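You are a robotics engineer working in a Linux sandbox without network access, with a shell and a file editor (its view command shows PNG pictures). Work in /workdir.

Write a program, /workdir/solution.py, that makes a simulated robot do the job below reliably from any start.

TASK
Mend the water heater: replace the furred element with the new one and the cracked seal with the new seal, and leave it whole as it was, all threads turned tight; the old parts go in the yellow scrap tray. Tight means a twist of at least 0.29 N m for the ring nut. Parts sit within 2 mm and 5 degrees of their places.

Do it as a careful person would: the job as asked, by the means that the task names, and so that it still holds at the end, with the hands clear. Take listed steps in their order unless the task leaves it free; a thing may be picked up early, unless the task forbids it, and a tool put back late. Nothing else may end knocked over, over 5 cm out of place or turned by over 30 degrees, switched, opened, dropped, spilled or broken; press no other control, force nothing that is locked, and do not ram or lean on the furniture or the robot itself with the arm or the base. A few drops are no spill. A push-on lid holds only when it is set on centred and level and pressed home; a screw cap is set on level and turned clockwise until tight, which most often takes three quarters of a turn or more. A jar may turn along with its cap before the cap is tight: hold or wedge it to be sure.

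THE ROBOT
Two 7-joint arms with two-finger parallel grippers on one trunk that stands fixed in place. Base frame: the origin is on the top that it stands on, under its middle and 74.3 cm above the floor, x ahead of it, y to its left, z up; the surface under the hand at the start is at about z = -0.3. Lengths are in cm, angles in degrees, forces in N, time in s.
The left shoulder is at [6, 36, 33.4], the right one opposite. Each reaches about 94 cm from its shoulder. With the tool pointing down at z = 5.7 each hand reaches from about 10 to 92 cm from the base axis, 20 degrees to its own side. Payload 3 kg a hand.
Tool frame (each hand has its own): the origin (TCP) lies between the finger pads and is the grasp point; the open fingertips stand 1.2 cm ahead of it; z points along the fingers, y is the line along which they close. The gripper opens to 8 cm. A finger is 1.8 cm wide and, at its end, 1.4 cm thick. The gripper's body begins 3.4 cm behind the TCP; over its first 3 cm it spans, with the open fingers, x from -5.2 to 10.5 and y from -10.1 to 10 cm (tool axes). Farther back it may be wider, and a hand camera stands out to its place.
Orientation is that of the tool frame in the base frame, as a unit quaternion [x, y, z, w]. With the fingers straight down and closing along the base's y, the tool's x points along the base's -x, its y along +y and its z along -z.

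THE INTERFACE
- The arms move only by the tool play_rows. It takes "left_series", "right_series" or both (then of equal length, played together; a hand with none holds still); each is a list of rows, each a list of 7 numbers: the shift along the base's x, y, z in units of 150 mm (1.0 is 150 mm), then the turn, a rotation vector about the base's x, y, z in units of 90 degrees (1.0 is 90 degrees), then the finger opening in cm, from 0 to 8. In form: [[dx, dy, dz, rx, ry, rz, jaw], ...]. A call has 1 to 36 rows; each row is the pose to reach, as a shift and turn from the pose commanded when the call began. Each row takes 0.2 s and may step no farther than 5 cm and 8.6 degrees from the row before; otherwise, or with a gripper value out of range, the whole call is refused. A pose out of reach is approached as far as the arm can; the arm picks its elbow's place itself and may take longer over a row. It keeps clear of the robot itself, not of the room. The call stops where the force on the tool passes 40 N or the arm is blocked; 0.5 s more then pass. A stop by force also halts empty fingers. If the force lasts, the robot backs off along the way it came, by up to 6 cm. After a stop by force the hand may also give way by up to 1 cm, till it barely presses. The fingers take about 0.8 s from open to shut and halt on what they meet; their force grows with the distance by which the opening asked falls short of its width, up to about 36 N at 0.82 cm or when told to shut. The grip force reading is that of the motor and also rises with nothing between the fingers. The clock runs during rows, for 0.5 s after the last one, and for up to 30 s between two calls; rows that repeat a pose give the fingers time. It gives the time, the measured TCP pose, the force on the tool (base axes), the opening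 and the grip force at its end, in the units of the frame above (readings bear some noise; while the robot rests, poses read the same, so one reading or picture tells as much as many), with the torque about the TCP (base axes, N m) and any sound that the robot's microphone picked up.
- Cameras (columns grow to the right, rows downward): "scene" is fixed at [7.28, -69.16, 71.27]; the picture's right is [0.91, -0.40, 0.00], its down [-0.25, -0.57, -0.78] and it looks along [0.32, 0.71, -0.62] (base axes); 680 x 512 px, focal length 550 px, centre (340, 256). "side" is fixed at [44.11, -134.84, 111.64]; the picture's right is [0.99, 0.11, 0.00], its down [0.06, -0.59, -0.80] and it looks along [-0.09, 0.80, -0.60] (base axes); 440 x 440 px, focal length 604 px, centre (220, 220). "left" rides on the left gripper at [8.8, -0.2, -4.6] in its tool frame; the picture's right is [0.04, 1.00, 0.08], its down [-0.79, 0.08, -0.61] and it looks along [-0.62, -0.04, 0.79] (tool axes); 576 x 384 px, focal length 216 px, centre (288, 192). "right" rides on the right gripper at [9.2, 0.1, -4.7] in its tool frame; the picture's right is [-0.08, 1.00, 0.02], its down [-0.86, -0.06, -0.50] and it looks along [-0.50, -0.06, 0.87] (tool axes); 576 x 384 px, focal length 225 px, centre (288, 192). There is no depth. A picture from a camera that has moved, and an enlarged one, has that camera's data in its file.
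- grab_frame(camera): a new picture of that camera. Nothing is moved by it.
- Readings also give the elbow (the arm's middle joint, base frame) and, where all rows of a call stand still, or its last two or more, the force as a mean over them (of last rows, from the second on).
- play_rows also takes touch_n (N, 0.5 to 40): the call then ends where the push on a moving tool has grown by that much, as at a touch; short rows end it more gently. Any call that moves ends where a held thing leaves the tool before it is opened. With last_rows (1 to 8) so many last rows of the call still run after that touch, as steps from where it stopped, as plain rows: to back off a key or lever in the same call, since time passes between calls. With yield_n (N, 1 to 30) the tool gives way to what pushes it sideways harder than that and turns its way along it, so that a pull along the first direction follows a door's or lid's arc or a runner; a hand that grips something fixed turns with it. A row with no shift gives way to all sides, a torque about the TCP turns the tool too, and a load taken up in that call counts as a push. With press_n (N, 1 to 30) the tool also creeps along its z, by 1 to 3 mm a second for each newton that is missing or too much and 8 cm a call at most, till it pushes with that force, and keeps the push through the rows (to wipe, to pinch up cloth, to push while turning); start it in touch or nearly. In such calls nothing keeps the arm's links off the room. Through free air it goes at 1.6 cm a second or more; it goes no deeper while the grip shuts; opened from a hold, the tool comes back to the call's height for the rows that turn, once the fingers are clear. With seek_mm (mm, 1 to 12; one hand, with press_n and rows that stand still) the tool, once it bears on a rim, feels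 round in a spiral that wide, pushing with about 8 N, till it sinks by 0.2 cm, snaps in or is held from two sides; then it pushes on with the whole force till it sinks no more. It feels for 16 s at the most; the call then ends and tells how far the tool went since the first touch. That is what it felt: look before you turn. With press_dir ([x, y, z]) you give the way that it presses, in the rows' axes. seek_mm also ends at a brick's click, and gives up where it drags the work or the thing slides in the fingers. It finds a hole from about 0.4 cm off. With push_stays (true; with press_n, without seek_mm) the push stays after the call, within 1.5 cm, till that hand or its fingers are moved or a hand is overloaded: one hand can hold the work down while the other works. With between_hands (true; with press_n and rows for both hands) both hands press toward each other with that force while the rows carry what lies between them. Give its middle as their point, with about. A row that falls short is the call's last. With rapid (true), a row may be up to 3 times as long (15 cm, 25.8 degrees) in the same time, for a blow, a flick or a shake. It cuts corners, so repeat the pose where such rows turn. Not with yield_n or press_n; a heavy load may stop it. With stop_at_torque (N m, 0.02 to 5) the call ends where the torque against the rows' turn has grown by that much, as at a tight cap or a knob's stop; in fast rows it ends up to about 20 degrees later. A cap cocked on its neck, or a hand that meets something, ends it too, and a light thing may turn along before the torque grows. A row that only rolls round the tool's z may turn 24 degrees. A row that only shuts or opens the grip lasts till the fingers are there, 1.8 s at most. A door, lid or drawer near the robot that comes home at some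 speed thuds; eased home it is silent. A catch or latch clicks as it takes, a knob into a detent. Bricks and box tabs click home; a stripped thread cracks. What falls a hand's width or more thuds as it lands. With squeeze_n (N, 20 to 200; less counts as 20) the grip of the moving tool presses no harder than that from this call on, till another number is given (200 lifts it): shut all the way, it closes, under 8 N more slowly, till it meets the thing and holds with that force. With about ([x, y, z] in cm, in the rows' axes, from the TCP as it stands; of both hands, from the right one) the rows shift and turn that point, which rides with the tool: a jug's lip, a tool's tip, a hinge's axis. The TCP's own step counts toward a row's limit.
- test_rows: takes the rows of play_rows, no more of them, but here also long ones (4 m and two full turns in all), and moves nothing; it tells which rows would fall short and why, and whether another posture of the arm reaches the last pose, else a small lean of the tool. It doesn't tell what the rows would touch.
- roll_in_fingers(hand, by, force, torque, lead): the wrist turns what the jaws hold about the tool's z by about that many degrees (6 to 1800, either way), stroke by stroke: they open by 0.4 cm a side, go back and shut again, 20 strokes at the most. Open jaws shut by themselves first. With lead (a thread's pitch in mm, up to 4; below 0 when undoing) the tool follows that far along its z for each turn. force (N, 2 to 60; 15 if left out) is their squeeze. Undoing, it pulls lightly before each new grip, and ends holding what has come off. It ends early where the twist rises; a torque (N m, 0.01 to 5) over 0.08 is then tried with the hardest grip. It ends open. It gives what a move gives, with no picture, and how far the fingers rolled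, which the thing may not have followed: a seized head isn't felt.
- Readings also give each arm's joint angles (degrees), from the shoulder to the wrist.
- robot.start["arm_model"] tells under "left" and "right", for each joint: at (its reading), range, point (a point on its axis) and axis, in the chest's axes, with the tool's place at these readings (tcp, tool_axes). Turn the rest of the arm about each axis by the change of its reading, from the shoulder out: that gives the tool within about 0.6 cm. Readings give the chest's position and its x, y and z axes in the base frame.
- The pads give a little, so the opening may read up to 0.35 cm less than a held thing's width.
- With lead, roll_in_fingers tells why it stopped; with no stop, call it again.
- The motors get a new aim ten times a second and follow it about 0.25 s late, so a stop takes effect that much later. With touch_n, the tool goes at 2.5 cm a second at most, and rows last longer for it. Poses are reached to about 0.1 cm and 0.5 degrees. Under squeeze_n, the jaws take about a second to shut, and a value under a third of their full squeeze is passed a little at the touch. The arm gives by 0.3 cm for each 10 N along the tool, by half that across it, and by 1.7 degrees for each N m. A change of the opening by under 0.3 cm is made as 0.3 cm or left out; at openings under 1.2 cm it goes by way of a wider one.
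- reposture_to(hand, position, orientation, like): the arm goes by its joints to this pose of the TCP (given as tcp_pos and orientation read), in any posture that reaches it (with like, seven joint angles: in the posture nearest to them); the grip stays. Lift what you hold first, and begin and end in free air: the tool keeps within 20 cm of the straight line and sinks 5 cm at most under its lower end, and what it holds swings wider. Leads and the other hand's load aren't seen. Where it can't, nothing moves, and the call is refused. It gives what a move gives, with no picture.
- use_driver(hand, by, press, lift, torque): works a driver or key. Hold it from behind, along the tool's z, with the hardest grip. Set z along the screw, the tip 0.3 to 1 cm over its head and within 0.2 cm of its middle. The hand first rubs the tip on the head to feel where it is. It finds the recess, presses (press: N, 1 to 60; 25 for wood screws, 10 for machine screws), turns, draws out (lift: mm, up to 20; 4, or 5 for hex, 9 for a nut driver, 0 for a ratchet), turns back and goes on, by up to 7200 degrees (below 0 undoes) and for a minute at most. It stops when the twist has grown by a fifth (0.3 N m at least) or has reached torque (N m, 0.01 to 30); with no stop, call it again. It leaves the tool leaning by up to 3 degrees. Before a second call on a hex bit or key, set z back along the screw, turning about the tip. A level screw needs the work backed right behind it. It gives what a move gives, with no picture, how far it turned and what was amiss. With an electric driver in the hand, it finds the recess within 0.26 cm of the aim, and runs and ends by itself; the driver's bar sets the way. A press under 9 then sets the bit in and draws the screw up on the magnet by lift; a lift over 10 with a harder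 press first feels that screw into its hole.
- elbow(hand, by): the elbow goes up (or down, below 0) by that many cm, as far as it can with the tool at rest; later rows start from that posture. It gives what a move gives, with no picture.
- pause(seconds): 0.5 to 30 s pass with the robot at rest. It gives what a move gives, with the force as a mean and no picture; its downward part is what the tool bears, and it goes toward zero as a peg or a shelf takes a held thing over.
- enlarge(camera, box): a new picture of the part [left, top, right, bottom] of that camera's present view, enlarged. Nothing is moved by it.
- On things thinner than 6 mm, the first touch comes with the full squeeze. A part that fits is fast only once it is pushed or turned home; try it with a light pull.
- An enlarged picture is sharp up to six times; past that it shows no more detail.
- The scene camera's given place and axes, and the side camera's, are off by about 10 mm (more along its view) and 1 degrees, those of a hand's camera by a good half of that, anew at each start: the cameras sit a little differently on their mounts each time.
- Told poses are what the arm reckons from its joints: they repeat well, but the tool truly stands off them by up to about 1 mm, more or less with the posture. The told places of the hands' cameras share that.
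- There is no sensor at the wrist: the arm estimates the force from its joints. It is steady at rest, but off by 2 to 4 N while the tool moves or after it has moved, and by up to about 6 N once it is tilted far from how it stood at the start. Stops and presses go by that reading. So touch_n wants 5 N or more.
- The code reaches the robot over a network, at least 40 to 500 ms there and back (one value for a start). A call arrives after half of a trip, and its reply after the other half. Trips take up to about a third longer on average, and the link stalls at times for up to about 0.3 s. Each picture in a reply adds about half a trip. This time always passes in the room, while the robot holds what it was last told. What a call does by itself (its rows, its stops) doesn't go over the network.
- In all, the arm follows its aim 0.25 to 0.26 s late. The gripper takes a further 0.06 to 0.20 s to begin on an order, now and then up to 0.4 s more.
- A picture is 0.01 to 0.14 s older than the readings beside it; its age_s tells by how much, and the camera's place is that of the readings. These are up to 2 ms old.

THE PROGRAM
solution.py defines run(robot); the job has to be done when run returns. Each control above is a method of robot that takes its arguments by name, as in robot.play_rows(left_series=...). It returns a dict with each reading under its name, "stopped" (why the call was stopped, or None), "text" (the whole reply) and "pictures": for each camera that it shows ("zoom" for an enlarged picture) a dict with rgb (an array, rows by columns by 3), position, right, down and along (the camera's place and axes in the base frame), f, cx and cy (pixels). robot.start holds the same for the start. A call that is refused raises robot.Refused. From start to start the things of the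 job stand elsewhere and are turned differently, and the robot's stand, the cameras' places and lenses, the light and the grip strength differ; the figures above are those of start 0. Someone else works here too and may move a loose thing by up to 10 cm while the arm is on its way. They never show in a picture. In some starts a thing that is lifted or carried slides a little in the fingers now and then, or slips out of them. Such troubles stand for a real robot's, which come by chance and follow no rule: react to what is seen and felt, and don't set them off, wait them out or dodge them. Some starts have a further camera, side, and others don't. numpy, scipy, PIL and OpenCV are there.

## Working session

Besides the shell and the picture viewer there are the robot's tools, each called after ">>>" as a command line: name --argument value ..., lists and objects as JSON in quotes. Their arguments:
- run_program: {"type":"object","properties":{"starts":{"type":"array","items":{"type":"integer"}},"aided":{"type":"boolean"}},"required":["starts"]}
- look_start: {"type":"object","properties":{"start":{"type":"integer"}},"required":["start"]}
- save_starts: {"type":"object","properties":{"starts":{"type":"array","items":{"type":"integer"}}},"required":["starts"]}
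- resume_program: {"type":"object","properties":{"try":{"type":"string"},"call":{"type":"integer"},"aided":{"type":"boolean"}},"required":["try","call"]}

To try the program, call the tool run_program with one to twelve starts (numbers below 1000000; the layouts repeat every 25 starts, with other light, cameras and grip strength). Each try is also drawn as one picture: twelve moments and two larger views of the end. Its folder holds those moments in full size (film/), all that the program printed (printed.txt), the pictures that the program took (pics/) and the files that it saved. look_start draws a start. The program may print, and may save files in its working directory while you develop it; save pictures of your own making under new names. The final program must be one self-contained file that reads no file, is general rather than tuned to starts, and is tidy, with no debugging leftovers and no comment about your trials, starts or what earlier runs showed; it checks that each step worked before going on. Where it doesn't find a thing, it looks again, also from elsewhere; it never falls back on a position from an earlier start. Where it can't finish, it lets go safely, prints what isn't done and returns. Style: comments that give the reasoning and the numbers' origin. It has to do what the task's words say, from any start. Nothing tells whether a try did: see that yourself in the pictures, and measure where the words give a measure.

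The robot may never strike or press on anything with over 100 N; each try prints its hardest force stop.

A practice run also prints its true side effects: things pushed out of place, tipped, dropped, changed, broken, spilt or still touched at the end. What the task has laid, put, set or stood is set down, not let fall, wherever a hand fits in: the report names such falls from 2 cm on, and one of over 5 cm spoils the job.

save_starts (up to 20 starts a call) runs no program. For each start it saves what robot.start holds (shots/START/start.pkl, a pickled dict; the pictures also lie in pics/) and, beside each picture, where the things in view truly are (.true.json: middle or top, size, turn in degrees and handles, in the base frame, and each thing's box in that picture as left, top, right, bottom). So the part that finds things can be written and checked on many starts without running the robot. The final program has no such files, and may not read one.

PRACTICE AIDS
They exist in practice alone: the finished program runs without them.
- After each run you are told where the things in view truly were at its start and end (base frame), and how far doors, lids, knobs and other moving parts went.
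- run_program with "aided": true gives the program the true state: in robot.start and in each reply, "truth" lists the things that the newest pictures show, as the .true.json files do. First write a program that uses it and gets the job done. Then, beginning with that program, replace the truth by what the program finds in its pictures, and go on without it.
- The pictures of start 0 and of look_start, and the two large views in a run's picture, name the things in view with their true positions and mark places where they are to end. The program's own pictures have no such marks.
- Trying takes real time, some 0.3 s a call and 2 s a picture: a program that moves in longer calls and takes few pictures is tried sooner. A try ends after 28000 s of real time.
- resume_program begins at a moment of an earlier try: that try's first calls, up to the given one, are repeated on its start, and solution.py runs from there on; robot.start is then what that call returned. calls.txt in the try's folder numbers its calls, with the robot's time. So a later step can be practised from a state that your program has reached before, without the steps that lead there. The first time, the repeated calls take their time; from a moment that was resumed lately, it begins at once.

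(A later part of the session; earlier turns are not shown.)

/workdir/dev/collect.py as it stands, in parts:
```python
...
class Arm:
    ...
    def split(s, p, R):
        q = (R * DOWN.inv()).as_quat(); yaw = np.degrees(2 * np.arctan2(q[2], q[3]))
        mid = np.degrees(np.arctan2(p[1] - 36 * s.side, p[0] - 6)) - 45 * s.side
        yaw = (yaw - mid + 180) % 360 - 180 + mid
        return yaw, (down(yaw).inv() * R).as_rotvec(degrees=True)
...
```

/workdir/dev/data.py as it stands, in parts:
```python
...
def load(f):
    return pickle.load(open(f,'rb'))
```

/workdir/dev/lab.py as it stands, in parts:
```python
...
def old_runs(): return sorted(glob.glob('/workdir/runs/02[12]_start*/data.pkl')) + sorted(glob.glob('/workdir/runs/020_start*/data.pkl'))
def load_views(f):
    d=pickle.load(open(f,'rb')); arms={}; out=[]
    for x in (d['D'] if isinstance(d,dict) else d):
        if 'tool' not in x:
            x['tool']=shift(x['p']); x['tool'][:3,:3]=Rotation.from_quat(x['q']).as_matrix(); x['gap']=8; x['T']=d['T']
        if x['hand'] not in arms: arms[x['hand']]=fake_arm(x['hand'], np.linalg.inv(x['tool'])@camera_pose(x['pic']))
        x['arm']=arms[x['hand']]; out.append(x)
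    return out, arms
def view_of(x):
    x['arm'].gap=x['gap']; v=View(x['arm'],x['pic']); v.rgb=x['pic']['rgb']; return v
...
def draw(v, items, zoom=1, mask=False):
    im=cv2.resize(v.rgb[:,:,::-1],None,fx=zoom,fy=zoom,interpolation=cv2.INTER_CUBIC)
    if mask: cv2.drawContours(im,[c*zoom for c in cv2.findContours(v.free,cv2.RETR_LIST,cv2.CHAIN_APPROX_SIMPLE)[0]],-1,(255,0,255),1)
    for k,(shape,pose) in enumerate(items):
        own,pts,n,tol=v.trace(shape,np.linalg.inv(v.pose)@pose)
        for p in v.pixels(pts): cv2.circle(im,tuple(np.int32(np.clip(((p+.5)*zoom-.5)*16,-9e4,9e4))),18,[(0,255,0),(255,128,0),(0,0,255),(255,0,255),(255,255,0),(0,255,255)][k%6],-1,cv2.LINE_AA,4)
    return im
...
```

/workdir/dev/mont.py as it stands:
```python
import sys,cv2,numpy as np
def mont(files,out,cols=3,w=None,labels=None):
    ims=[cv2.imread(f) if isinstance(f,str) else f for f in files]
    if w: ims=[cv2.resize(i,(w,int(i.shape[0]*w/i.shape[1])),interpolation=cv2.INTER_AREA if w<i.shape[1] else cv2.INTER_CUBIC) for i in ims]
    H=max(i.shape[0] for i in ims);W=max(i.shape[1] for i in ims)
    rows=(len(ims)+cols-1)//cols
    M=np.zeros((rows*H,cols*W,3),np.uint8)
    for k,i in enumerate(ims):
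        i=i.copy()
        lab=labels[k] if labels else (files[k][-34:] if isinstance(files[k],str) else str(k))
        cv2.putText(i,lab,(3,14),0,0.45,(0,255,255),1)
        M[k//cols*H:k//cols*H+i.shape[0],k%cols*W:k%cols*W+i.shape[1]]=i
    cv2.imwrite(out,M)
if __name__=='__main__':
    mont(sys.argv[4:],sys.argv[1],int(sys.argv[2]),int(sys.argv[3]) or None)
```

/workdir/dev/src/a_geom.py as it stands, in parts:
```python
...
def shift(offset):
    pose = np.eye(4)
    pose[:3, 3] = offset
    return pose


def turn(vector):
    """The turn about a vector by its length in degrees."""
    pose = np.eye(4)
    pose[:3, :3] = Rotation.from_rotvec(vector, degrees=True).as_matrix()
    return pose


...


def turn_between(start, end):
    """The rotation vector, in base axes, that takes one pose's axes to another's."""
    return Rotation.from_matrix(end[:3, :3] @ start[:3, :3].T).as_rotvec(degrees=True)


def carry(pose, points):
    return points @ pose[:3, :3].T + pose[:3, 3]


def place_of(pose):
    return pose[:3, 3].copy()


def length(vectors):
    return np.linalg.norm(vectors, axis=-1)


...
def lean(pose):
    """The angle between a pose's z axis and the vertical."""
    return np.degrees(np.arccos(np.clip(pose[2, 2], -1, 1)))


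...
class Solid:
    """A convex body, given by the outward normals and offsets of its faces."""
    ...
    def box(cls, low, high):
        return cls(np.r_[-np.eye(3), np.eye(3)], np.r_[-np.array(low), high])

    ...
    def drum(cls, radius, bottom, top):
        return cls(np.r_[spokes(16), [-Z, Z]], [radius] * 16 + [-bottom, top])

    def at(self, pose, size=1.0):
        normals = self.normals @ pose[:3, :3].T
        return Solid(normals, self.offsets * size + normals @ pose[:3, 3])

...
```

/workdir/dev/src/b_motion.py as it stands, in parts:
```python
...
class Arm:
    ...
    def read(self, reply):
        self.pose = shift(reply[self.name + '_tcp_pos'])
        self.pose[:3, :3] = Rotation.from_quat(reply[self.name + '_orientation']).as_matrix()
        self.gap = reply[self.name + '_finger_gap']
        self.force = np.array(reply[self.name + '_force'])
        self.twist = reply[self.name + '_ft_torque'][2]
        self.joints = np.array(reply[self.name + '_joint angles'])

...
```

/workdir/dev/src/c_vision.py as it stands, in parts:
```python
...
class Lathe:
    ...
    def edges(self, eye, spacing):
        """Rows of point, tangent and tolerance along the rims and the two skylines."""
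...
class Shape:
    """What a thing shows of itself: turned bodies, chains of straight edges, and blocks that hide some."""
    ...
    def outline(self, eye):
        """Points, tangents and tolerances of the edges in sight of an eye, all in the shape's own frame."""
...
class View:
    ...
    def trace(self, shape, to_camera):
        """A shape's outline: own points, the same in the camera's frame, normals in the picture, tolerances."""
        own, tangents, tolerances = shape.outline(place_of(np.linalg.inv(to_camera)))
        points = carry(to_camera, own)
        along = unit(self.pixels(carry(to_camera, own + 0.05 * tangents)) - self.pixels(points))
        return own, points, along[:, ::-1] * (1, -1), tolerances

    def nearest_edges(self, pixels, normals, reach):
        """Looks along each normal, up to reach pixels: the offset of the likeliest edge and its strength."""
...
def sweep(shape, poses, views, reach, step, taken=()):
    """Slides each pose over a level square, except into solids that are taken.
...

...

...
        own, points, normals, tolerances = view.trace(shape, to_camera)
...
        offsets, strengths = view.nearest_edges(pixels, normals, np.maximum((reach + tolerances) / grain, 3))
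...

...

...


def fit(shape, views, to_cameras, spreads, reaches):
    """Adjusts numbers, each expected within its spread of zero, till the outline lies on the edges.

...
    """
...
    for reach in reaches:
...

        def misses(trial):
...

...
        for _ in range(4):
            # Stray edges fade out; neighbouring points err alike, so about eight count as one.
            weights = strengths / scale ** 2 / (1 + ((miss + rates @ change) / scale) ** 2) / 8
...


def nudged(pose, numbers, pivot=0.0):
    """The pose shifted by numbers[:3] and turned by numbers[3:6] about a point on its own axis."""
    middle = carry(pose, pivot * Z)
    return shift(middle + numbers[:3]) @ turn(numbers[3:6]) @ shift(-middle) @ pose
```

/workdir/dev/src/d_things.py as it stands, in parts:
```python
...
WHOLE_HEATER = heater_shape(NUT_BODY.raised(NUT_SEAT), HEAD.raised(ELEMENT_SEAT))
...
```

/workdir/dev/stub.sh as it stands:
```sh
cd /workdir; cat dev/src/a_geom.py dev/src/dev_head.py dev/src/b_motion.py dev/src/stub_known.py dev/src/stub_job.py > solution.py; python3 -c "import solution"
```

View /tmp/m.png

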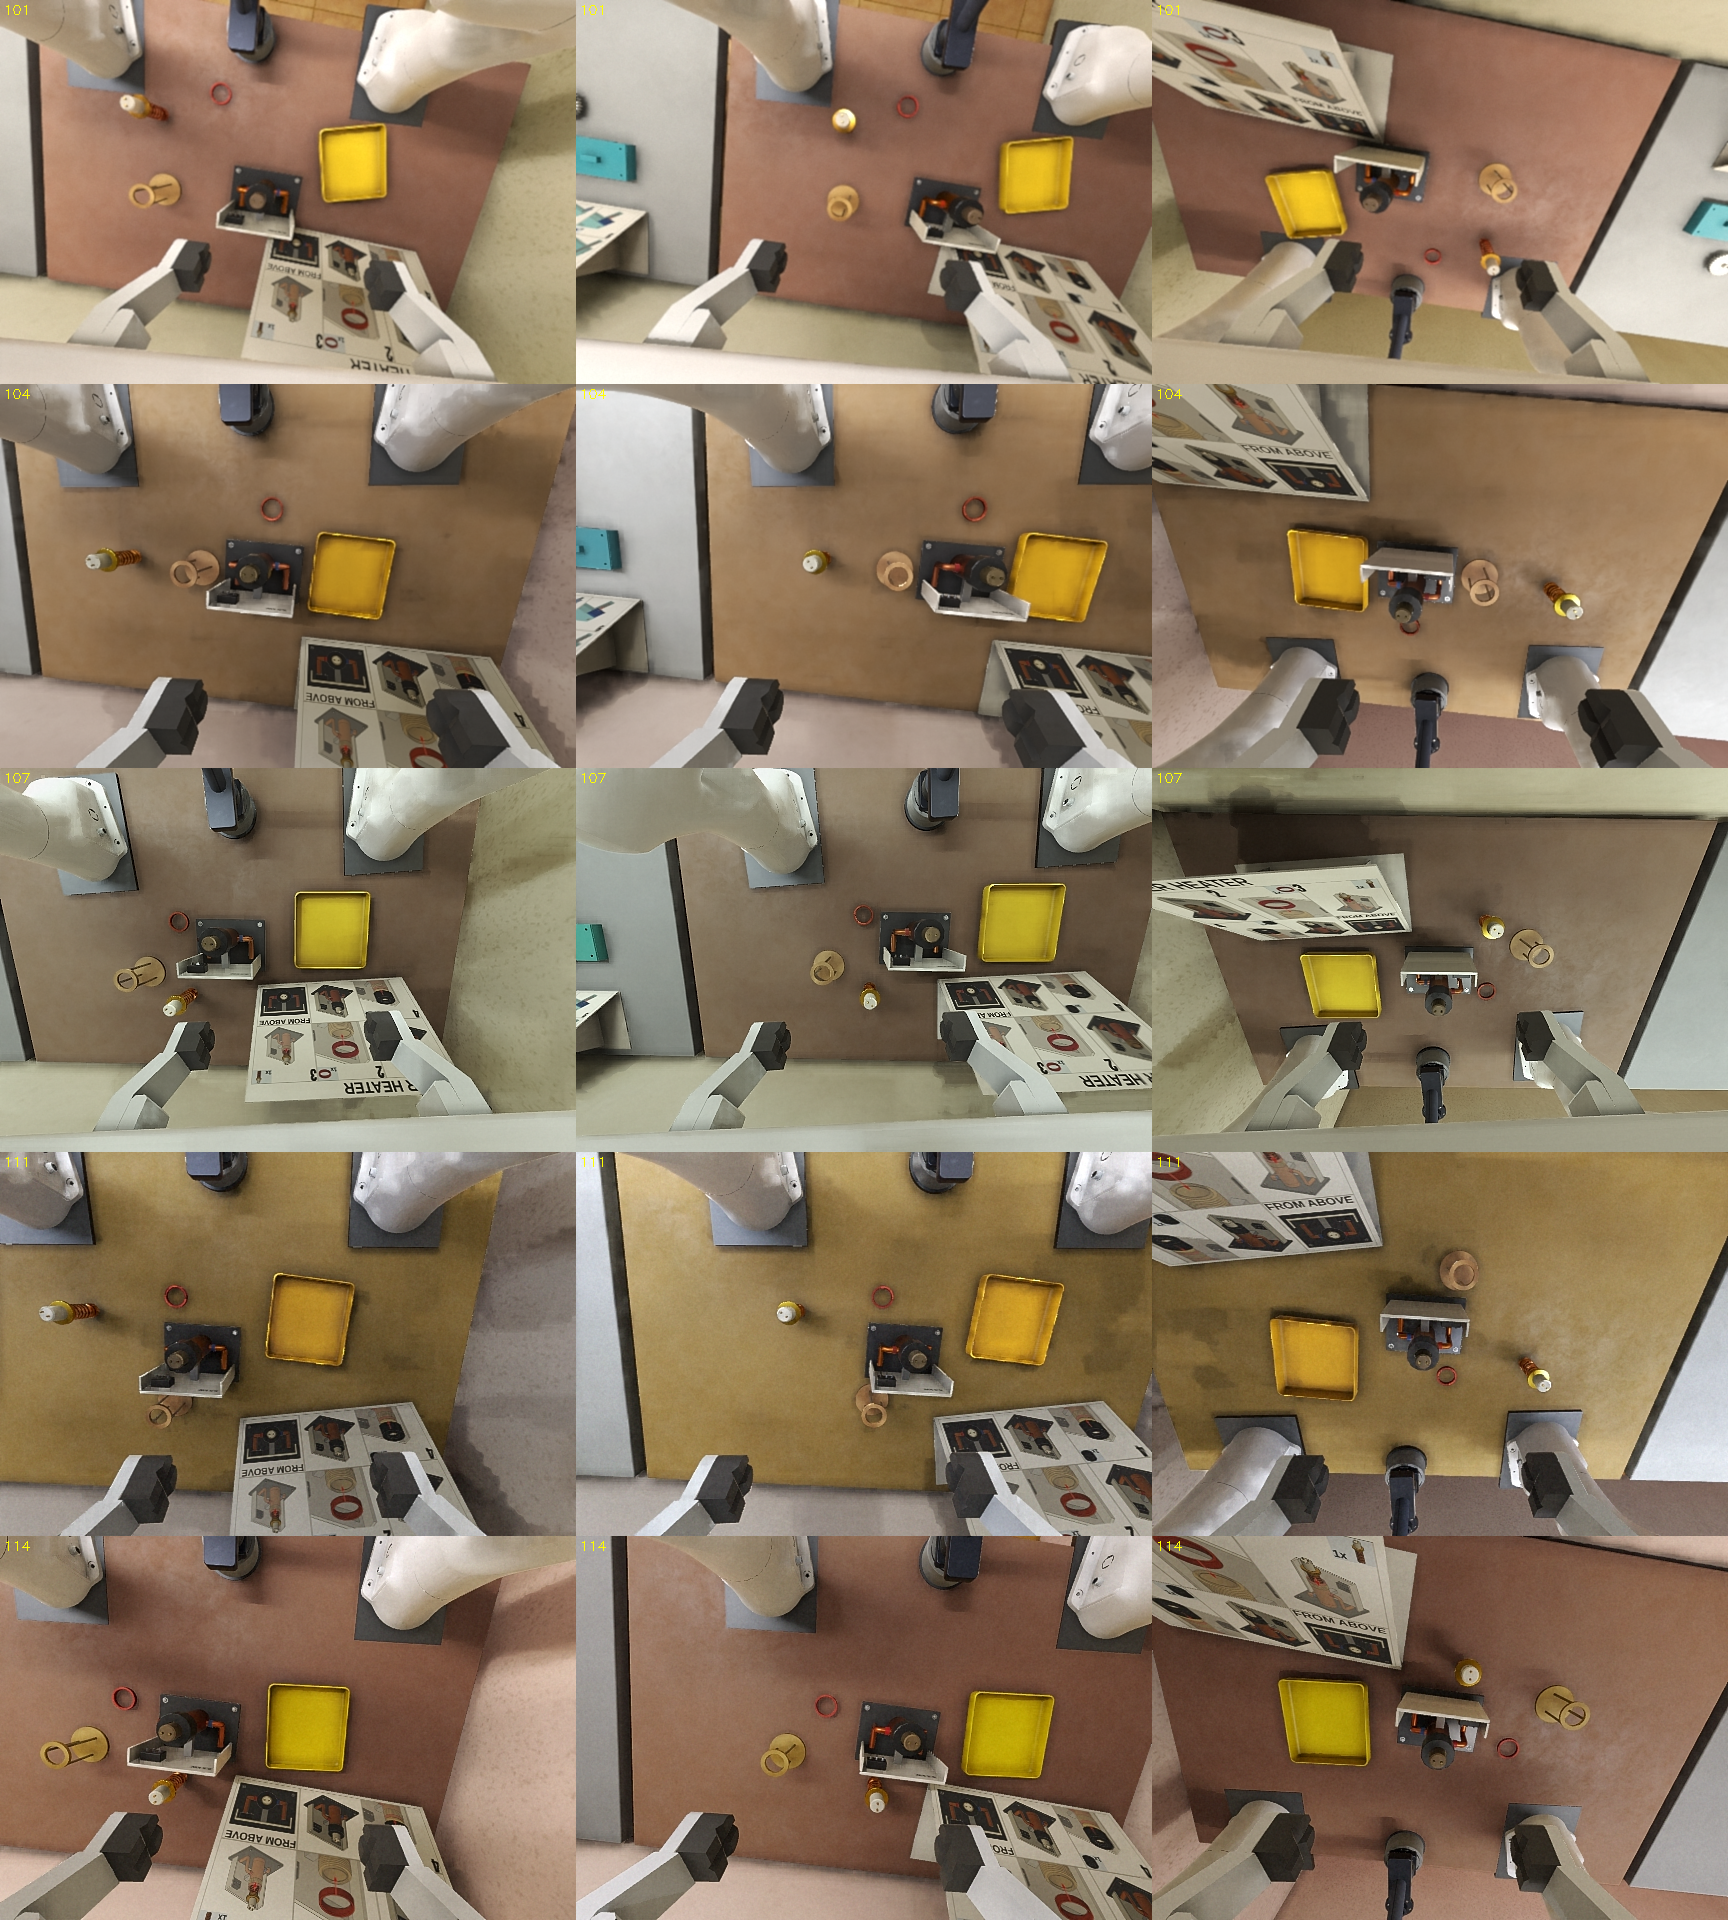

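```bash
cd /workdir && python3 - <<'E'
import re
p='dev/src/c_vision.py'; s=open(p).read()
old=s[s.index('def fit(shape'):]
new='''def fit(shape, views, to_cameras, spreads, reaches):
    """Adjusts numbers, each expected within its spread of zero, till the outline lies on the edges.

    to_cameras(numbers) gives the shape's pose in each view's camera frame. Edges are sought anew within
    each of the reaches. Returns the numbers and, for each view, the share of the outline that found its edge.
    """
    steps = np.diag(spreads)[np.nonzero(spreads)]
    amounts = np.zeros(len(steps))
    for reach in reaches:
        sights = [Sight(view, shape, to_camera, reach) for view, to_camera in zip(views, to_cameras(amounts @ steps))]

        def misses(trial):
            return np.concatenate([sight.misses(pose) for sight, pose in zip(sights, to_cameras(trial @ steps))])

        miss = misses(amounts)
        rates = np.array([misses(amounts + 0.01 * one) - miss for one in np.eye(len(steps))]).T / 0.01
        strengths = np.concatenate([sight.strengths for sight in sights])
        scale = np.hypot(np.concatenate([sight.tolerances for sight in sights]), reach / 4)
        change = np.zeros(len(steps))
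        for _ in range(4):
            # Stray edges fade out; neighbouring points err alike, so about eight count as one.
            weights = strengths / scale ** 2 / (1 + ((miss + rates @ change) / scale) ** 2) / 8
            change = np.linalg.solve(rates.T * weights @ rates + np.eye(len(steps)), -rates.T * weights @ miss - amounts)
        amounts = amounts + change
    numbers = amounts @ steps
    return numbers, np.array([sight.share(pose) for sight, pose in zip(sights, to_cameras(numbers))])


def nudged(pose, numbers, pivot=0.0):
    """The pose shifted by numbers[:3] and turned by numbers[3:6] about a point on its own axis."""
    middle = carry(pose, pivot * Z)
    return shift(middle + numbers[:3]) @ turn(numbers[3:6]) @ shift(-middle) @ pose
'''
sight='''class Sight:
    """The points of a shape's outline in one view, each paired with the likeliest edge within reach of it."""

    def __init__(self, view, shape, to_camera, reach):
        own, points, normals, tolerances = view.trace(shape, to_camera)
        pixels, grain = view.pixels(points), np.maximum(points[:, 2], 1) / view.focal
        tolerances = np.hypot(tolerances, 0.5 * grain)
        offsets, strengths = view.nearest_edges(pixels, normals, np.maximum((reach + tolerances) / grain, 3))
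        seen = view.at(view.free, pixels) > 0
        self.view, self.count = view, len(own)
        self.own, self.edges = own[seen], (pixels + offsets[:, None] * normals)[seen]
        self.normals = (normals * grain[:, None])[seen]
        self.strengths, self.tolerances = strengths[seen], tolerances[seen]

    def misses(self, to_camera):
        return ((self.view.pixels(carry(to_camera, self.own)) - self.edges) * self.normals).sum(axis=1)

    def share(self, to_camera):
        """A glimpse proves little, so the share is never taken of less than half the outline."""
        found = (np.abs(self.misses(to_camera)) < 2 * self.tolerances) & (self.strengths > 0.35)
        return found.sum() / max(len(found), self.count / 2)


'''
s=s.replace(old,sight+new); open(p,'w').write(s)
p='dev/src/a_geom.py'; s=open(p).read()
s=s.replace('''def turn_between''','''def grown(size):
    """The enlargement by one factor, or by one for each axis."""
    return np.diag(np.r_[np.ones(3) * size, 1])


def turn_between''',1); open(p,'w').write(s)
E
cat > /tmp/t4.py <<'E'
exec(open('/workdir/dev/lab.py').read())
CAL=pickle.load(open('/workdir/dev/cal.pkl','rb'))
def search(shape,poses,views,step,taken=(),tile=20,xs=(10,70),ys=(-50,50)):
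    return sweep(shape,[shift((x,y,0))@p for x in np.arange(xs[0]+tile/2,xs[1],tile) for y in np.arange(ys[0]+tile/2,ys[1],tile) for p in poses],views,tile/2,step,taken)
def distinct(f,k,d=2):
    out=[]
    for s,p in f:
        if all(length(place_of(p)-place_of(q))>d or length(p[:3,0]-q[:3,0])>.5 for _,q in out): out.append((s,p))
        if len(out)==k: break
    return out
for f in old_runs()[int(sys.argv[1])::2]:
    D,arms=load_views(f); k=int(f.split('start')[1].split('/')[0]); C=CAL[k]; s=C['s']; T=D[0]['T']; tb=shift(C['P'][2,3]*Z)
    V=[view_of(x) for x in D if x['tag']=='survey']; print('%3d'%k,end=' ')
    t=time.time(); c=distinct(search(WHOLE_HEATER,[shift(-.3*Z)@turn(y*Z) for y in range(-60,61,10)],V,1),6); t1=time.time()-t; t=time.time()
    for sc,P in c:
        def cams(n):
            W=nudged(P,n[6:12])@grown(1+n[12]); E=shift(n[:3])@turn(n[3:6])
            return [np.linalg.inv(v.told@E)@W for v in V]
        n,q=fit(WHOLE_HEATER,V,cams,[.35,.35,.7,.45,.45,.45,1,1,.6,0,0,5,.04],[1.5,1.2,1,.8,.6,.4,.3])
        e=length(place_of(nudged(P,n[6:12]))-place_of(C['P']))
        print('%.2f>%.2f%s'%(sc,q.mean(),'*%.1f'%e if e<2 else '    '),end=' | ')
    print('%.1f %.1f'%(t1,time.time()-t))
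E
export OMP_NUM_THREADS=1 OPENBLAS_NUM_THREADS=1; (python3 /tmp/t4.py 0 > /tmp/o0 & python3 /tmp/t4.py 1 > /tmp/o1; wait); cat /tmp/o0 /tmp/o1
```

```text
101 0.52>0.85*0.4 | 0.50>0.47     | 0.46>0.43     | 0.42>0.39     | 0.42>0.45     | 0.41>0.39     | 4.4 0.7
103 0.45>0.74*0.7 | 0.43>0.43     | 0.43>0.39     | 0.42>0.41     | 0.39>0.42     | 0.38>0.43     | 3.8 0.8
105 0.51>0.94*0.3 | 0.49>0.22     | 0.47>0.49     | 0.45>0.44     | 0.42>0.30     | 0.41>0.35     | 4.1 0.8
107 0.50>0.92*0.1 | 0.44>0.52     | 0.42>0.52     | 0.41>0.56     | 0.35>0.45     | 0.35>0.75*0.1 | 3.8 0.7
110 0.49>0.45     | 0.47>0.78*0.9 | 0.44>0.32     | 0.43>0.38     | 0.43>0.36     | 0.43>0.47     | 3.6 0.7
112 0.53>0.87*0.6 | 0.45>0.53     | 0.41>0.39     | 0.41>0.50     | 0.39>0.43     | 0.36>0.47     | 3.8 0.8
114 0.51>0.91*0.4 | 0.46>0.34     | 0.44>0.41     | 0.42>0.35     | 0.41>0.47     | 0.36>0.64     | 4.0 0.9
116 0.47>0.77*1.0 | 0.45>0.40     | 0.43>0.40     | 0.42>0.34     | 0.42>0.42     | 0.38>0.34     | 4.1 0.7
118 0.52>0.84*0.1 | 0.43>0.50     | 0.40>0.39     | 0.40>0.44     | 0.40>0.45     | 0.38>0.48     | 3.9 0.8
120 0.42>0.83*0.2 | 0.41>0.49     | 0.41>0.49     | 0.40>0.49     | 0.37>0.46     | 0.37>0.47     | 3.6 0.7
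122 0.48>0.89*0.3 | 0.48>0.45     | 0.38>0.38     | 0.38>0.30     | 0.38>0.43     | 0.37>0.77*0.4 | 3.5 0.7
124 0.52>0.79*0.9 | 0.41>0.51     | 0.40>0.48     | 0.40>0.48     | 0.36>0.53     | 0.36>0.54     | 3.6 0.8
  0 0.50>0.50     | 0.49>0.46     | 0.46>0.86*0.8 | 0.44>0.45     | 0.43>0.44     | 0.41>0.31     | 3.9 0.8
102 0.51>0.46     | 0.49>0.42     | 0.47>0.79*0.9 | 0.46>0.49     | 0.42>0.45     | 0.34>0.68     | 4.1 0.8
104 0.48>0.37     | 0.48>0.47     | 0.43>0.86*0.5 | 0.43>0.39     | 0.40>0.47     | 0.38>0.64     | 3.9 0.8
106 0.53>0.92*0.1 | 0.41>0.43     | 0.40>0.56     | 0.39>0.77*0.1 | 0.38>0.45     | 0.38>0.40     | 3.9 0.7
108 0.48>0.80*0.6 | 0.43>0.38     | 0.41>0.41     | 0.41>0.46     | 0.40>0.42     | 0.38>0.49     | 3.5 0.7
111 0.53>0.29     | 0.53>0.91*0.6 | 0.52>0.45     | 0.50>0.52     | 0.50>0.29     | 0.48>0.34     | 3.7 1.0
113 0.40>0.43     | 0.37>0.81*0.8 | 0.35>0.50     | 0.34>0.39     | 0.32>0.43     | 0.32>0.41     | 3.8 0.7
115 0.53>0.79*1.5 | 0.43>0.49     | 0.39>0.28     | 0.39>0.50     | 0.37>0.46     | 0.37>0.60     | 3.9 0.9
117 0.52>0.85*0.1 | 0.47>0.38     | 0.44>0.47     | 0.40>0.39     | 0.39>0.39     | 0.38>0.71*0.1 | 3.8 0.8
119 0.50>0.79*0.5 | 0.42>0.44     | 0.40>0.46     | 0.40>0.45     | 0.39>0.42     | 0.39>0.50     | 3.7 0.7
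121 0.46>0.87*0.1 | 0.41>0.44     | 0.41>0.45     | 0.39>0.58     | 0.38>0.41     | 0.36>0.55     | 4.0 0.8
123 0.45>0.79*1.1 | 0.41>0.45     | 0.40>0.38     | 0.40>0.46     | 0.40>0.50     | 0.39>0.41     | 4.0 0.9
 20 0.51>0.92*0.2 | 0.45>0.45     | 0.43>0.42     | 0.38>0.38     | 0.38>0.41     | 0.38>0.42     | 3.5 1.0
  9 0.39>0.89*0.2 | 0.39>0.47     | 0.37>0.47     | 0.31>0.50     | 0.31>0.56     | 0.30>0.50     | 4.4 0.8
```

```bash
cd /workdir && cat > /tmp/t5.py <<'E'
exec(open('/tmp/t4.py').read().split('for f in old_runs')[0])
ims=[]
for f in old_runs()[int(sys.argv[1])::2]:
    D,arms=load_views(f); k=int(f.split('start')[1].split('/')[0]); C=CAL[k]; s=C['s']; T=D[0]['T']; tb=shift(C['P'][2,3]*Z)
    for a in arms.values(): a.camera_error=C[a.name]
    V=[view_of(x) for x in D if x['tag']=='survey']; print('%3d'%k,end=' ')
    t=time.time(); c=distinct(search(LEAFLET,[tb@turn(y*Z)@grown(g) for y in range(-30,31,5) for g in (.95,1.05)],V,1,tile=30,xs=(20,80),ys=(-60,60)),8); t1=time.time()-t; t=time.time(); R=[]
    for sc,P in c:
        W=lambda n: nudged(P,n)@grown(1+n[6])
        n,q=fit(LEAFLET,V,lambda n:[np.linalg.inv(v.pose)@W(n) for v in V],[2,2,0,0,0,5,.05],[2.5,2,1.5,1,.8,.6,.4])
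        e=length(carry(W(n),9.8*X)[:2]-T['leaflet']['centre'][:2]); R.append((q.mean(),W(n)))
        print('%.2f>%.2f%s'%(sc,q.mean(),'*%.1f'%e if e<2 else '    '),end=' | ')
    print('%.1f %.1f'%(t1,time.time()-t))
    if len(ims)<12: ims+=[draw(v,[(LEAFLET,max(R,key=lambda r:r[0])[1])],1,True) for v in V]
if sys.argv[1]=='0': mont(ims,'/tmp/m.png',3)
E
rm -f /tmp/m.png; export OMP_NUM_THREADS=1 OPENBLAS_NUM_THREADS=1; (python3 /tmp/t5.py 0 > /tmp/o0 & python3 /tmp/t5.py 1 > /tmp/o1; wait); cat /tmp/o0 /tmp/o1
```

```text
101 0.90>0.78     | 0.89>0.82     | 0.88>0.97*0.1 | 0.88>0.84     | 0.86>0.75     | 0.86>0.74     | 0.84>0.96     | 0.82>0.83*1.3 | 1.9 0.1
103 0.98>1.00*0.3 | 0.94>0.73     | 0.93>0.71     | 0.92>0.71     | 0.91>0.67     | 0.90>0.61     | 0.86>0.69     | 0.85>0.95     | 1.8 0.2
105 1.09>0.89*0.2 | 1.07>0.43     | 1.05>0.40     | 1.02>0.57     | 1.01>0.71     | 0.98>0.54     | 0.96>0.60     | 0.95>0.86*1.9 | 1.8 0.1
107 0.97>1.00*0.2 | 0.95>0.81     | 0.89>0.82     | 0.87>0.84     | 0.82>0.82     | 0.75>0.83     | 0.74>0.81     | 0.74>0.78     | 1.8 0.2
110 1.20>0.83     | 1.03>0.79*0.3 | 0.94>0.81     | 0.86>0.57     | 0.86>0.65     | 0.84>0.56     | 0.83>0.76     | 0.80>0.68     | 1.8 0.1
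112 0.99>1.00*0.2 | 0.84>0.77     | 0.80>0.78     | 0.74>0.78     | 0.71>0.84     | 0.70>0.89     | 0.69>0.85     | 0.66>0.87*1.3 | 1.8 0.2
114 1.03>0.28     | 1.02>0.54     | 1.02>0.36     | 0.99>0.76     | 0.99>0.98*0.1 | 0.98>0.96     | 0.96>0.71     | 0.94>0.82     | 2.2 0.2
116 0.88>0.92*0.3 | 0.79>0.86*1.7 | 0.78>0.64     | 0.75>0.76     | 0.69>0.62     | 0.68>0.60     | 0.65>0.72     | 0.65>0.76     | 1.8 0.2
118 1.06>0.90*0.1 | 1.00>0.84     | 0.97>0.82     | 0.94>0.55     | 0.93>0.59     | 0.90>0.92     | 0.89>0.64     | 0.82>0.57     | 1.9 0.2
120 0.99>0.81     | 0.98>0.87     | 0.90>0.76     | 0.81>0.72     | 0.80>0.65     | 0.75>0.65     | 0.74>0.35     | 0.73>0.87     | 2.1 0.2
122 1.05>0.92*0.1 | 0.81>0.79     | 0.75>0.72     | 0.74>0.52     | 0.74>0.67     | 0.71>0.63     | 0.70>0.65     | 0.69>0.66     | 2.0 0.2
124 0.90>0.91*0.4 | 0.89>0.76     | 0.88>0.90*0.4 | 0.84>0.75     | 0.82>0.86     | 0.72>0.74     | 0.71>0.66     | 0.70>0.81     | 2.2 0.2
  0 1.02>0.91*0.2 | 0.97>0.81     | 0.94>0.93     | 0.91>0.76     | 0.90>0.57     | 0.80>0.78     | 0.77>0.55     | 0.75>0.51     | 1.7 0.1
102 1.00>0.94*0.1 | 0.93>0.78     | 0.89>0.75     | 0.88>0.70     | 0.84>0.69     | 0.84>0.85     | 0.82>0.81     | 0.81>0.69     | 2.1 0.1
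104 1.03>0.89     | 0.92>0.89*1.9 | 0.82>0.82     | 0.79>0.90     | 0.76>0.71     | 0.75>0.63     | 0.71>0.61     | 0.70>0.59     | 2.0 0.2
106 1.03>0.92*1.1 | 0.89>0.63     | 0.84>0.76     | 0.83>0.62     | 0.83>0.75     | 0.82>0.85     | 0.82>0.78     | 0.80>0.65     | 2.3 0.2
108 1.12>1.00*0.3 | 1.02>0.76     | 0.97>0.80     | 0.95>0.83     | 0.95>0.64     | 0.94>0.69     | 0.91>0.74     | 0.85>0.75     | 2.2 0.2
111 1.06>0.95*1.1 | 0.94>0.82     | 0.86>0.76     | 0.83>0.72     | 0.81>0.80     | 0.79>0.65     | 0.78>0.77     | 0.75>0.66     | 2.2 0.2
113 1.05>0.98*0.1 | 0.94>0.69     | 0.94>0.73     | 0.93>0.80     | 0.89>0.74     | 0.88>0.78     | 0.86>0.69     | 0.85>0.77     | 2.1 0.2
115 1.04>0.99*0.1 | 0.98>0.99*0.1 | 0.93>0.82     | 0.85>0.91*1.4 | 0.81>0.58     | 0.79>0.59     | 0.77>0.78     | 0.77>0.75     | 1.9 0.2
117 0.85>1.00*0.2 | 0.83>0.87     | 0.83>1.00*0.3 | 0.80>0.82     | 0.78>1.00*0.2 | 0.77>0.74     | 0.72>0.71     | 0.72>0.77     | 1.9 0.2
119 1.09>0.79     | 1.07>0.96*0.1 | 1.05>0.85     | 0.97>0.78     | 0.87>0.78     | 0.85>0.92*1.2 | 0.83>0.75     | 0.82>0.73     | 2.0 0.2
121 1.03>0.99*0.1 | 0.97>0.88*1.6 | 0.87>0.67     | 0.85>0.68     | 0.84>0.78     | 0.83>0.68     | 0.78>0.82     | 0.77>0.73     | 2.0 0.2
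123 1.08>0.92*0.0 | 1.03>0.82     | 0.98>0.83     | 0.97>0.94     | 0.95>0.70     | 0.92>0.76     | 0.91>0.76     | 0.91>0.70     | 2.2 0.2
 20 1.07>0.89*0.3 | 1.02>0.89*0.6 | 0.98>0.79     | 0.88>0.68     | 0.84>0.89*0.9 | 0.82>0.80     | 0.81>0.61     | 0.78>0.82     | 1.8 0.2
  9 0.99>0.99*0.3 | 0.96>1.00*0.1 | 0.95>0.81     | 0.82>0.82     | 0.82>0.88     | 0.79>0.75     | 0.78>0.69     | 0.72>0.79     | 1.9 0.1
```

```bash
cd /workdir && cat > /tmp/t6.py <<'E'
exec(open('/tmp/t4.py').read().split('for f in old_runs')[0])
ims=[]
EL=Shape([COIL,FLANGE,HEAD],spacing=.4)
for f in old_runs():
    k=int(f.split('start')[1].split('/')[0])
    if k not in (9,119,121,118): continue
    D,arms=load_views(f); C=CAL[k]; s=C['s']; T=D[0]['T']; tb=shift(C['P'][2,3]*Z)
    for a in arms.values(): a.camera_error=C[a.name]
    V=[view_of(x) for x in D if x['tag']=='survey']; print('%3d'%k,T['new element'],[x['tag'] for x in D])
    at=lambda n: shift(T[n]['centre'][:2]+[tb[2,3]])@turn((T[n]['yaw']+90)*Z)
    taken=[Solid.drum(4,-1,20).at(C['P']),Solid.box((-10,-22,-1),(10,22,30)).at(at('leaflet')),Solid.drum(6,-5,100),Solid.drum(11,-5,100).at(shift((6,36,0))),Solid.drum(11,-5,100).at(shift((6,-36,0)))]
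    t=time.time(); c=distinct(search(EL,[tb@grown(s)]+[tb@grown(s)@turn(y*Z)@shift(2.05*Z)@turn(85*Y)@shift(-6*Z) for y in range(0,360,12)],V,.5,taken,tile=20),8); t1=time.time()-t; t=time.time(); R=[]
    for sc,P in c:
        W=lambda n: nudged(P,n,6)
        n,q=fit(EL,V,lambda n:[np.linalg.inv(v.pose)@W(n) for v in V],[.6,.6,.4,3,3,8],[1,.8,.6,.4,.3])
        e=length(carry(W(n),6*Z)[:2]-T['new element']['centre'][:2]); R.append((q.mean(),W(n)))
        print('%.2f>%s%s'%(sc,q,'*%.1f'%e if e<2 else '    '),place_of(P),round(lean(P@grown(1/s))))
    print('%.1f %.1f'%(t1,time.time()-t))
    ims+=[draw(v,[(EL,r[1]) for r in R[:6]],1,True) for v in V]
mont(ims,'/tmp/m.png',3)
E
rm -f /tmp/m.png; export OMP_NUM_THREADS=1 OPENBLAS_NUM_THREADS=1; python3 /tmp/t6.py
```

```text
118 {'name': 'new element', 'centre': [47.5, 2.7, 5.5], 'size': [4.8, 4.8, 12.2], 'yaw': -148.0, 'tilt': 0, 'foot_top_z': [-0.6, 11.6]} ['survey', 'survey', 'new seal', 'new element', 'element stand', 'survey', 'new seal', 'new element', 'element stand', 'heater', 'heater', 'nut', 'heater', 'nut', 'heater', 'heater', 'heater', 'heater', 'heater', 'heater', 'heater', 'heater', 'heater']
0.55>[0.81 0.75 0.78]*0.1 [47.5   2.5  -0.63] 0
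0.43>[0.34 0.7  0.32]     [ 19.   -18.    -0.63] 0
0.32>[0.63 0.56 0.58]     [48.86 45.41  0.95] 85
0.32>[0.5  0.52 0.51]     [28.05 36.79  0.95] 85
0.32>[0.52 0.6  0.65]     [40.5  15.5  -0.63] 0
0.31>[0.64 0.56 0.6 ]     [39.15 24.35  0.95] 85
0.31>[0.61 0.56 0.82]     [49.85 39.35  0.95] 85
0.31>[0.64 0.5  0.5 ]     [19.15 36.15  0.95] 85
14.9 0.5
119 {'name': 'new element', 'centre': [43.6, -19.6, 1.7], 'size': [4.9, 4.9, 12.6], 'yaw': -141.0, 'tilt': 85, 'foot_top_z': [-1.7, 5.1]} ['survey', 'survey', 'new seal', 'new element', 'element stand', 'survey', 'new seal', 'new element', 'element stand', 'heater', 'heater', 'nut', 'heater', 'nut', 'heater', 'heater', 'heater', 'heater', 'heater', 'heater', 'heater', 'heater', 'heater']
0.43>[0.84 0.87 0.86]*0.1 [ 37.7  -17.42   1.01] 85
0.43>[0.38 0.75 0.61]     [ 17.5  -19.5   -0.61] 0
0.42>[0.58 0.62 0.69]     [ 27.   -31.    -0.61] 0
0.39>[0.72 0.58 0.6 ]     [40.15 16.    1.01] 85
0.36>[0.58 0.39 0.38]     [61.16 55.82  1.01] 85
0.36>[0.43 0.45 0.42]     [25.35 33.    1.01] 85
0.35>[0.45 0.61 0.63]     [50.46 52.54  1.01] 85
0.34>[0.46 0.55 0.53]     [54.25 50.72  1.01] 85
15.2 0.4
121 {'name': 'new element', 'centre': [30.6, 12.1, 6.9], 'size': [4.8, 4.8, 12.3], 'yaw': 15.0, 'tilt': 0, 'foot_top_z': [0.8, 13.1]} ['survey', 'survey', 'new seal', 'new element', 'survey', 'new seal', 'new element', 'element stand', 'heater', 'heater', 'nut', 'heater', 'nut', 'heater', 'heater', 'heater', 'heater', 'heater', 'heater', 'heater', 'heater', 'heater']
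0.63>[0.85 0.86 0.89]*0.0 [30.5  12.   -0.08] 0
0.45>[0.65 0.71 0.6 ]     [ 41.   -14.5   -0.08] 0
0.36>[0.77 0.28 0.25]     [18.    5.5  -0.08] 0
0.35>[0.45 0.42 0.58]     [60.62 49.9   1.51] 85
0.34>[0.59 0.64 0.64]     [24.73 35.5   1.51] 85
0.33>[0.56 0.77 0.37]     [41.35  4.3   1.51] 85
0.32>[0.41 0.45 0.56]     [70.09 37.8   1.51] 85
0.32>[0.76 0.45 0.73]     [35.   -0.5  -0.08] 0
14.4 0.4
  9 {'name': 'new element', 'centre': [48.5, -21.2, 2.0], 'size': [4.9, 4.9, 12.6], 'yaw': -121.0, 'tilt': 85, 'foot_top_z': [-1.9, 5.8]} ['survey', 'survey', 'new seal', 'new element', 'survey', 'heater', 'nut', 'heater', 'nut', 'heater', 'nut', 'heater', 'nut', 'heater', 'nut', 'heater', 'nut', 'heater', 'nut', 'heater', 'nut', 'heater', 'nut', 'heater', 'nut', 'heater', 'nut', 'heater', 'nut']
0.48>[0.72 0.72 0.69]     [ 31.5  -25.5   -0.32] 0
0.40>[0.93 0.94 0.89]*0.1 [ 42.65 -18.9    1.32] 85
0.38>[0.51 0.63 0.78]     [39.1  22.5   1.32] 85
0.33>[0.68 0.29 0.34]     [54.   -9.5  -0.32] 0
0.33>[0.44 0.54 0.6 ]     [61.33 43.63  1.32] 85
0.32>[0.58 0.62 0.53]     [16.1  23.5   1.32] 85
0.32>[0.37 0.45 0.46]     [66.7  42.45  1.32] 85
0.31>[0.68 0.18 0.71]     [70.98 27.41  1.32] 85
13.6 0.4
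```

View /tmp/m.png

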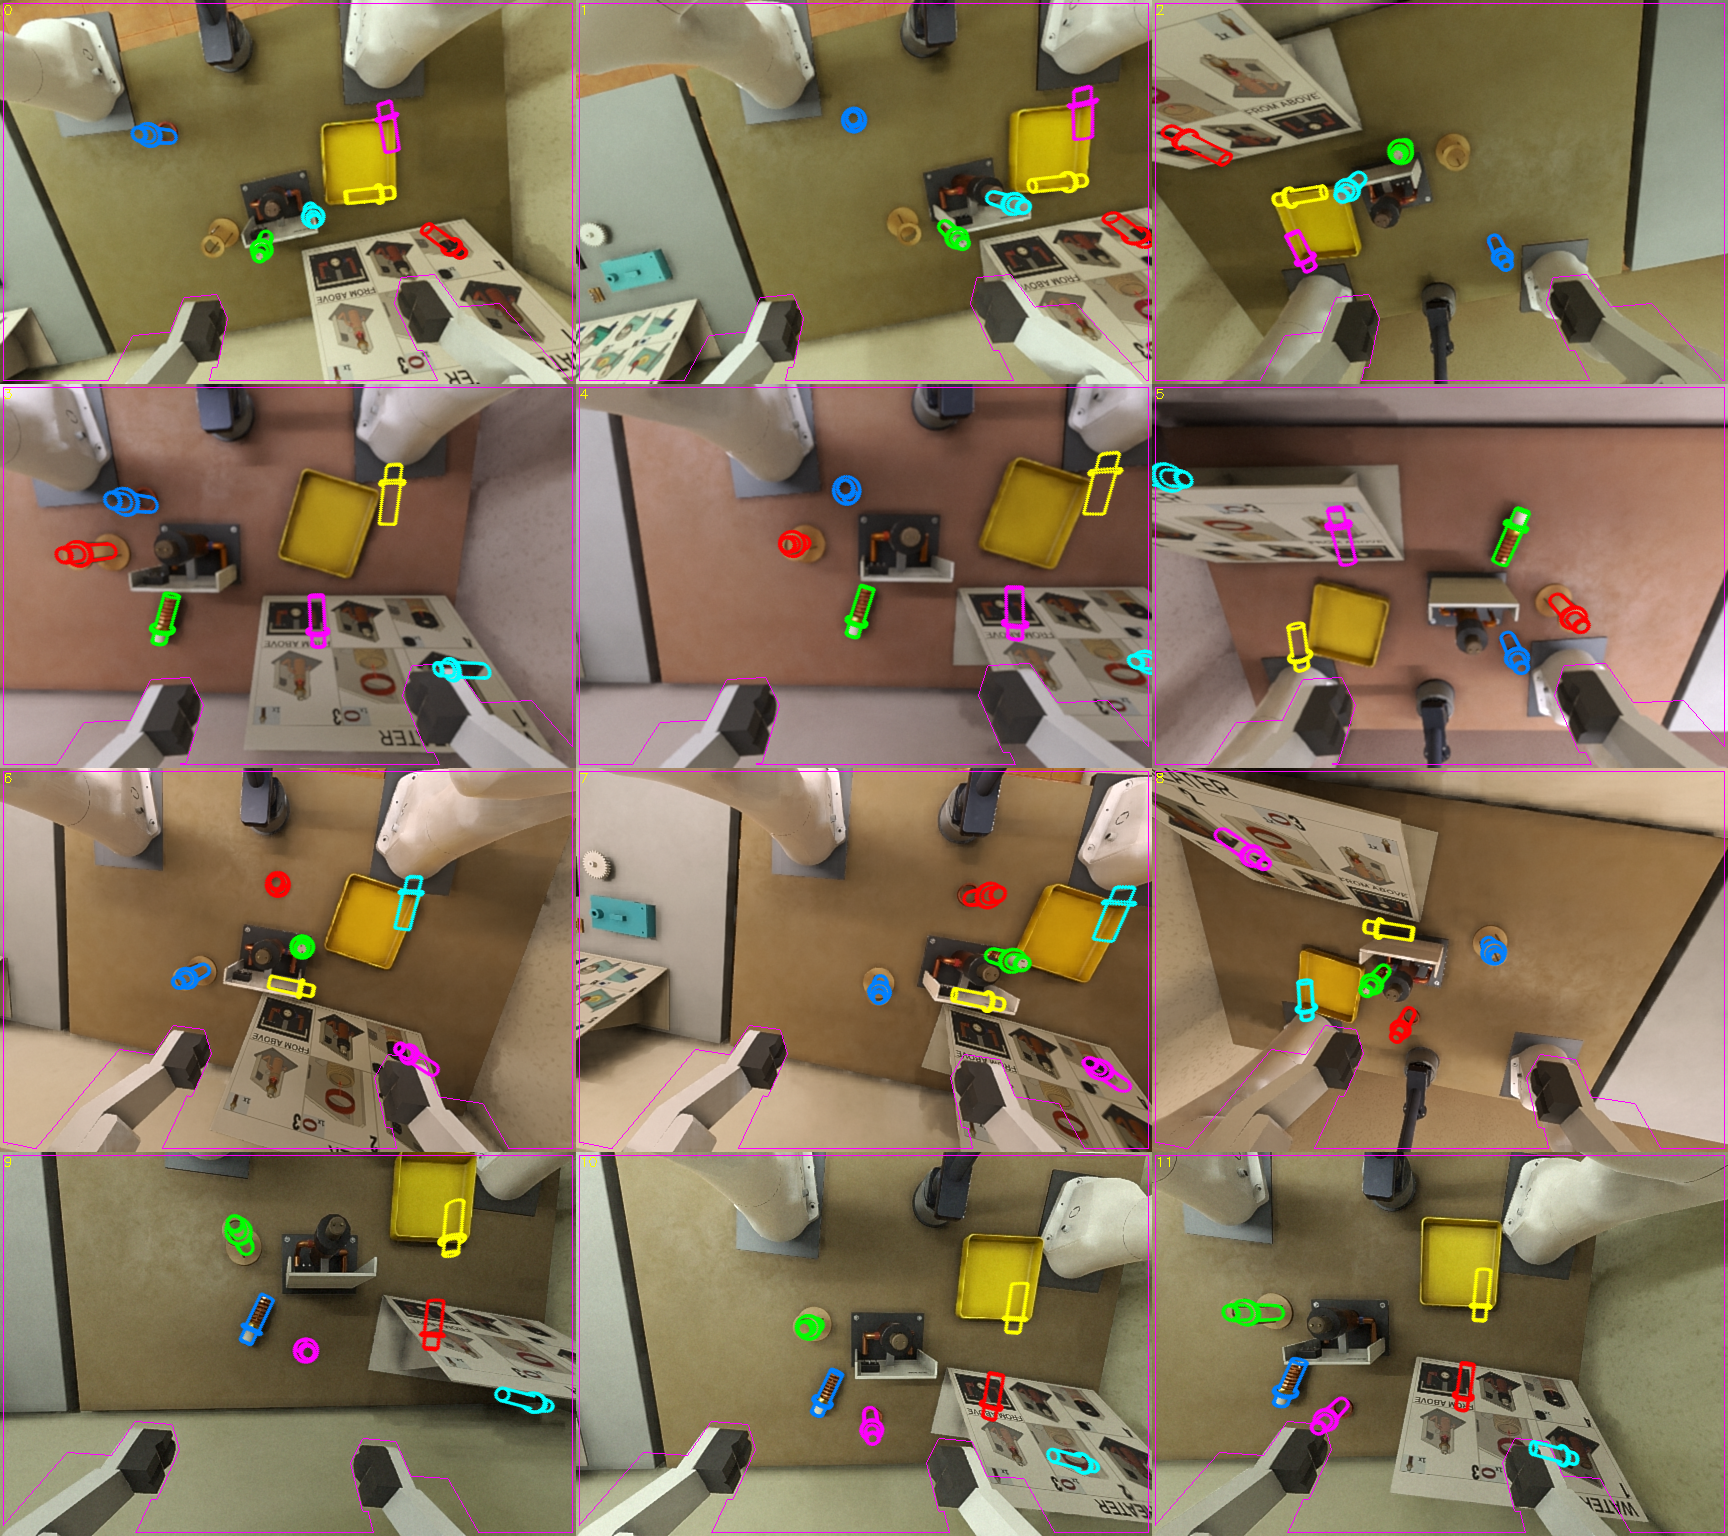

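```bash
cd /workdir && python3 -c "
import json,glob
f=sorted(glob.glob('shots/0/pics/*scene*.true.json')+glob.glob('shots/0/*scene*.true.json'));print(f)
print(open(f[0]).read()[:2500])" | tr -d ' \n' | cut -c1-2200; echo; cat > /tmp/v2.py <<'E'
exec(open('/workdir/dev/lab.py').read())
D,arms=load_views('/workdir/runs/027_start103/data.pkl')
ims=[x['pic']['rgb'][:,:,::-1] for x in D if x['tag']!='survey']; lab=[x['tag'] for x in D if x['tag']!='survey']
print(ims[0].shape,len(ims))
mont(ims,'/tmp/m.png',9,210,lab)
E
rm -f /tmp/m.png; python3 /tmp/v2.py
```

```text
['shots/0/pics/000_scene.true.json']{"time_s":0.0,"things":[{"name":"newseal","centre":[21.3,-27.7,0.1],"size":[4.8,4.8,0.9],"yaw":-154.0,"tilt":0,"foot_top_z":[-0.3,0.6],"box":[302,438,336,473]},{"name":"newelement","centre":[24.3,-16.7,5.7],"size":[4.7,4.7,12.0],"yaw":133.0,"tilt":0,"foot_top_z":[-0.3,11.6],"box":[293,336,325,399]},{"name":"ringnut","centre":[34.1,2.6,11.6],"size":[5.9,5.9,3.2],"yaw":-91.0,"tilt":0,"foot_top_z":[10.0,13.1],"box":[305,232,339,266]},{"name":"furredelement","centre":[34.1,2.6,10.1],"size":[4.7,4.7,12.0],"yaw":-91.0,"tilt":0,"foot_top_z":[4.1,16.0],"box":[314,224,331,246]},{"name":"yellowscraptray","top":[28.9,22.1,0.1],"size":[15.7,17.8],"yaw":-80.0},{"name":"leaflet","centre":[57.1,29.4,13.2],"size":[42.7,19.6,27.0],"yaw":-84.0,"tilt":0,"foot_top_z":[-0.3,26.7],"box":[295,55,466,263]},{"name":"elementstand","centre":[44.1,-21.7,4.2],"size":[8.2,8.2,9.0],"yaw":-4.0,"tilt":0,"foot_top_z":[-0.3,8.7],"box":[412,325,463,397]}]}

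(384, 576, 3) 11
```

View /tmp/m.png

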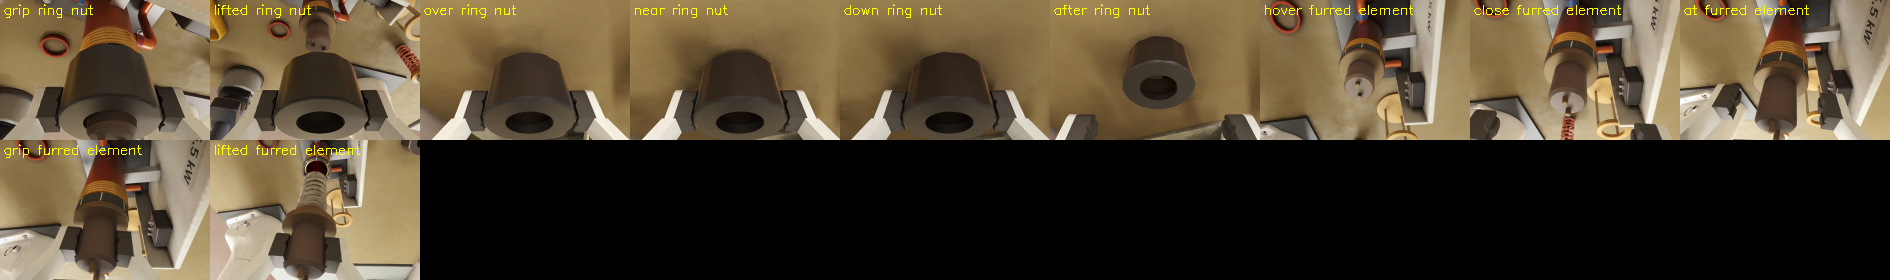

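```bash
cd /workdir && sed -i 's/start103/start105/' /tmp/v2.py && cat >> /tmp/v2.py <<'E'
for x in D[:9]: p=x['pic']; print(x['tag'],p['rgb'].shape,p['f'],p['cx'],p['cy'])
E
rm -f /tmp/m.png; python3 /tmp/v2.py; grep enlarge runs/027_start105/calls.txt | head -6
```

```text
(384, 576, 3) 50
survey (384, 576, 3) 248.1 288.0 192.0
survey (384, 576, 3) 248.1 288.0 192.0
survey (384, 576, 3) 248.1 288.0 192.0
grip ring nut (384, 576, 3) 476.3 303.4 97.9
lifted ring nut (384, 576, 3) 405.4 302.7 70.3
over ring nut (384, 576, 3) 403.7 299.4 71.6
near ring nut (384, 576, 3) 401.9 301.8 72.9
down ring nut (384, 576, 3) 401.9 300.2 72.9
after ring nut (384, 576, 3) 431.0 297.6 139.0
53 121.6 s enlarge
55 124.3 s enlarge
58 129.6 s enlarge
60 131.1 s enlarge
63 134.0 s enlarge
67 138.5 s enlarge
```

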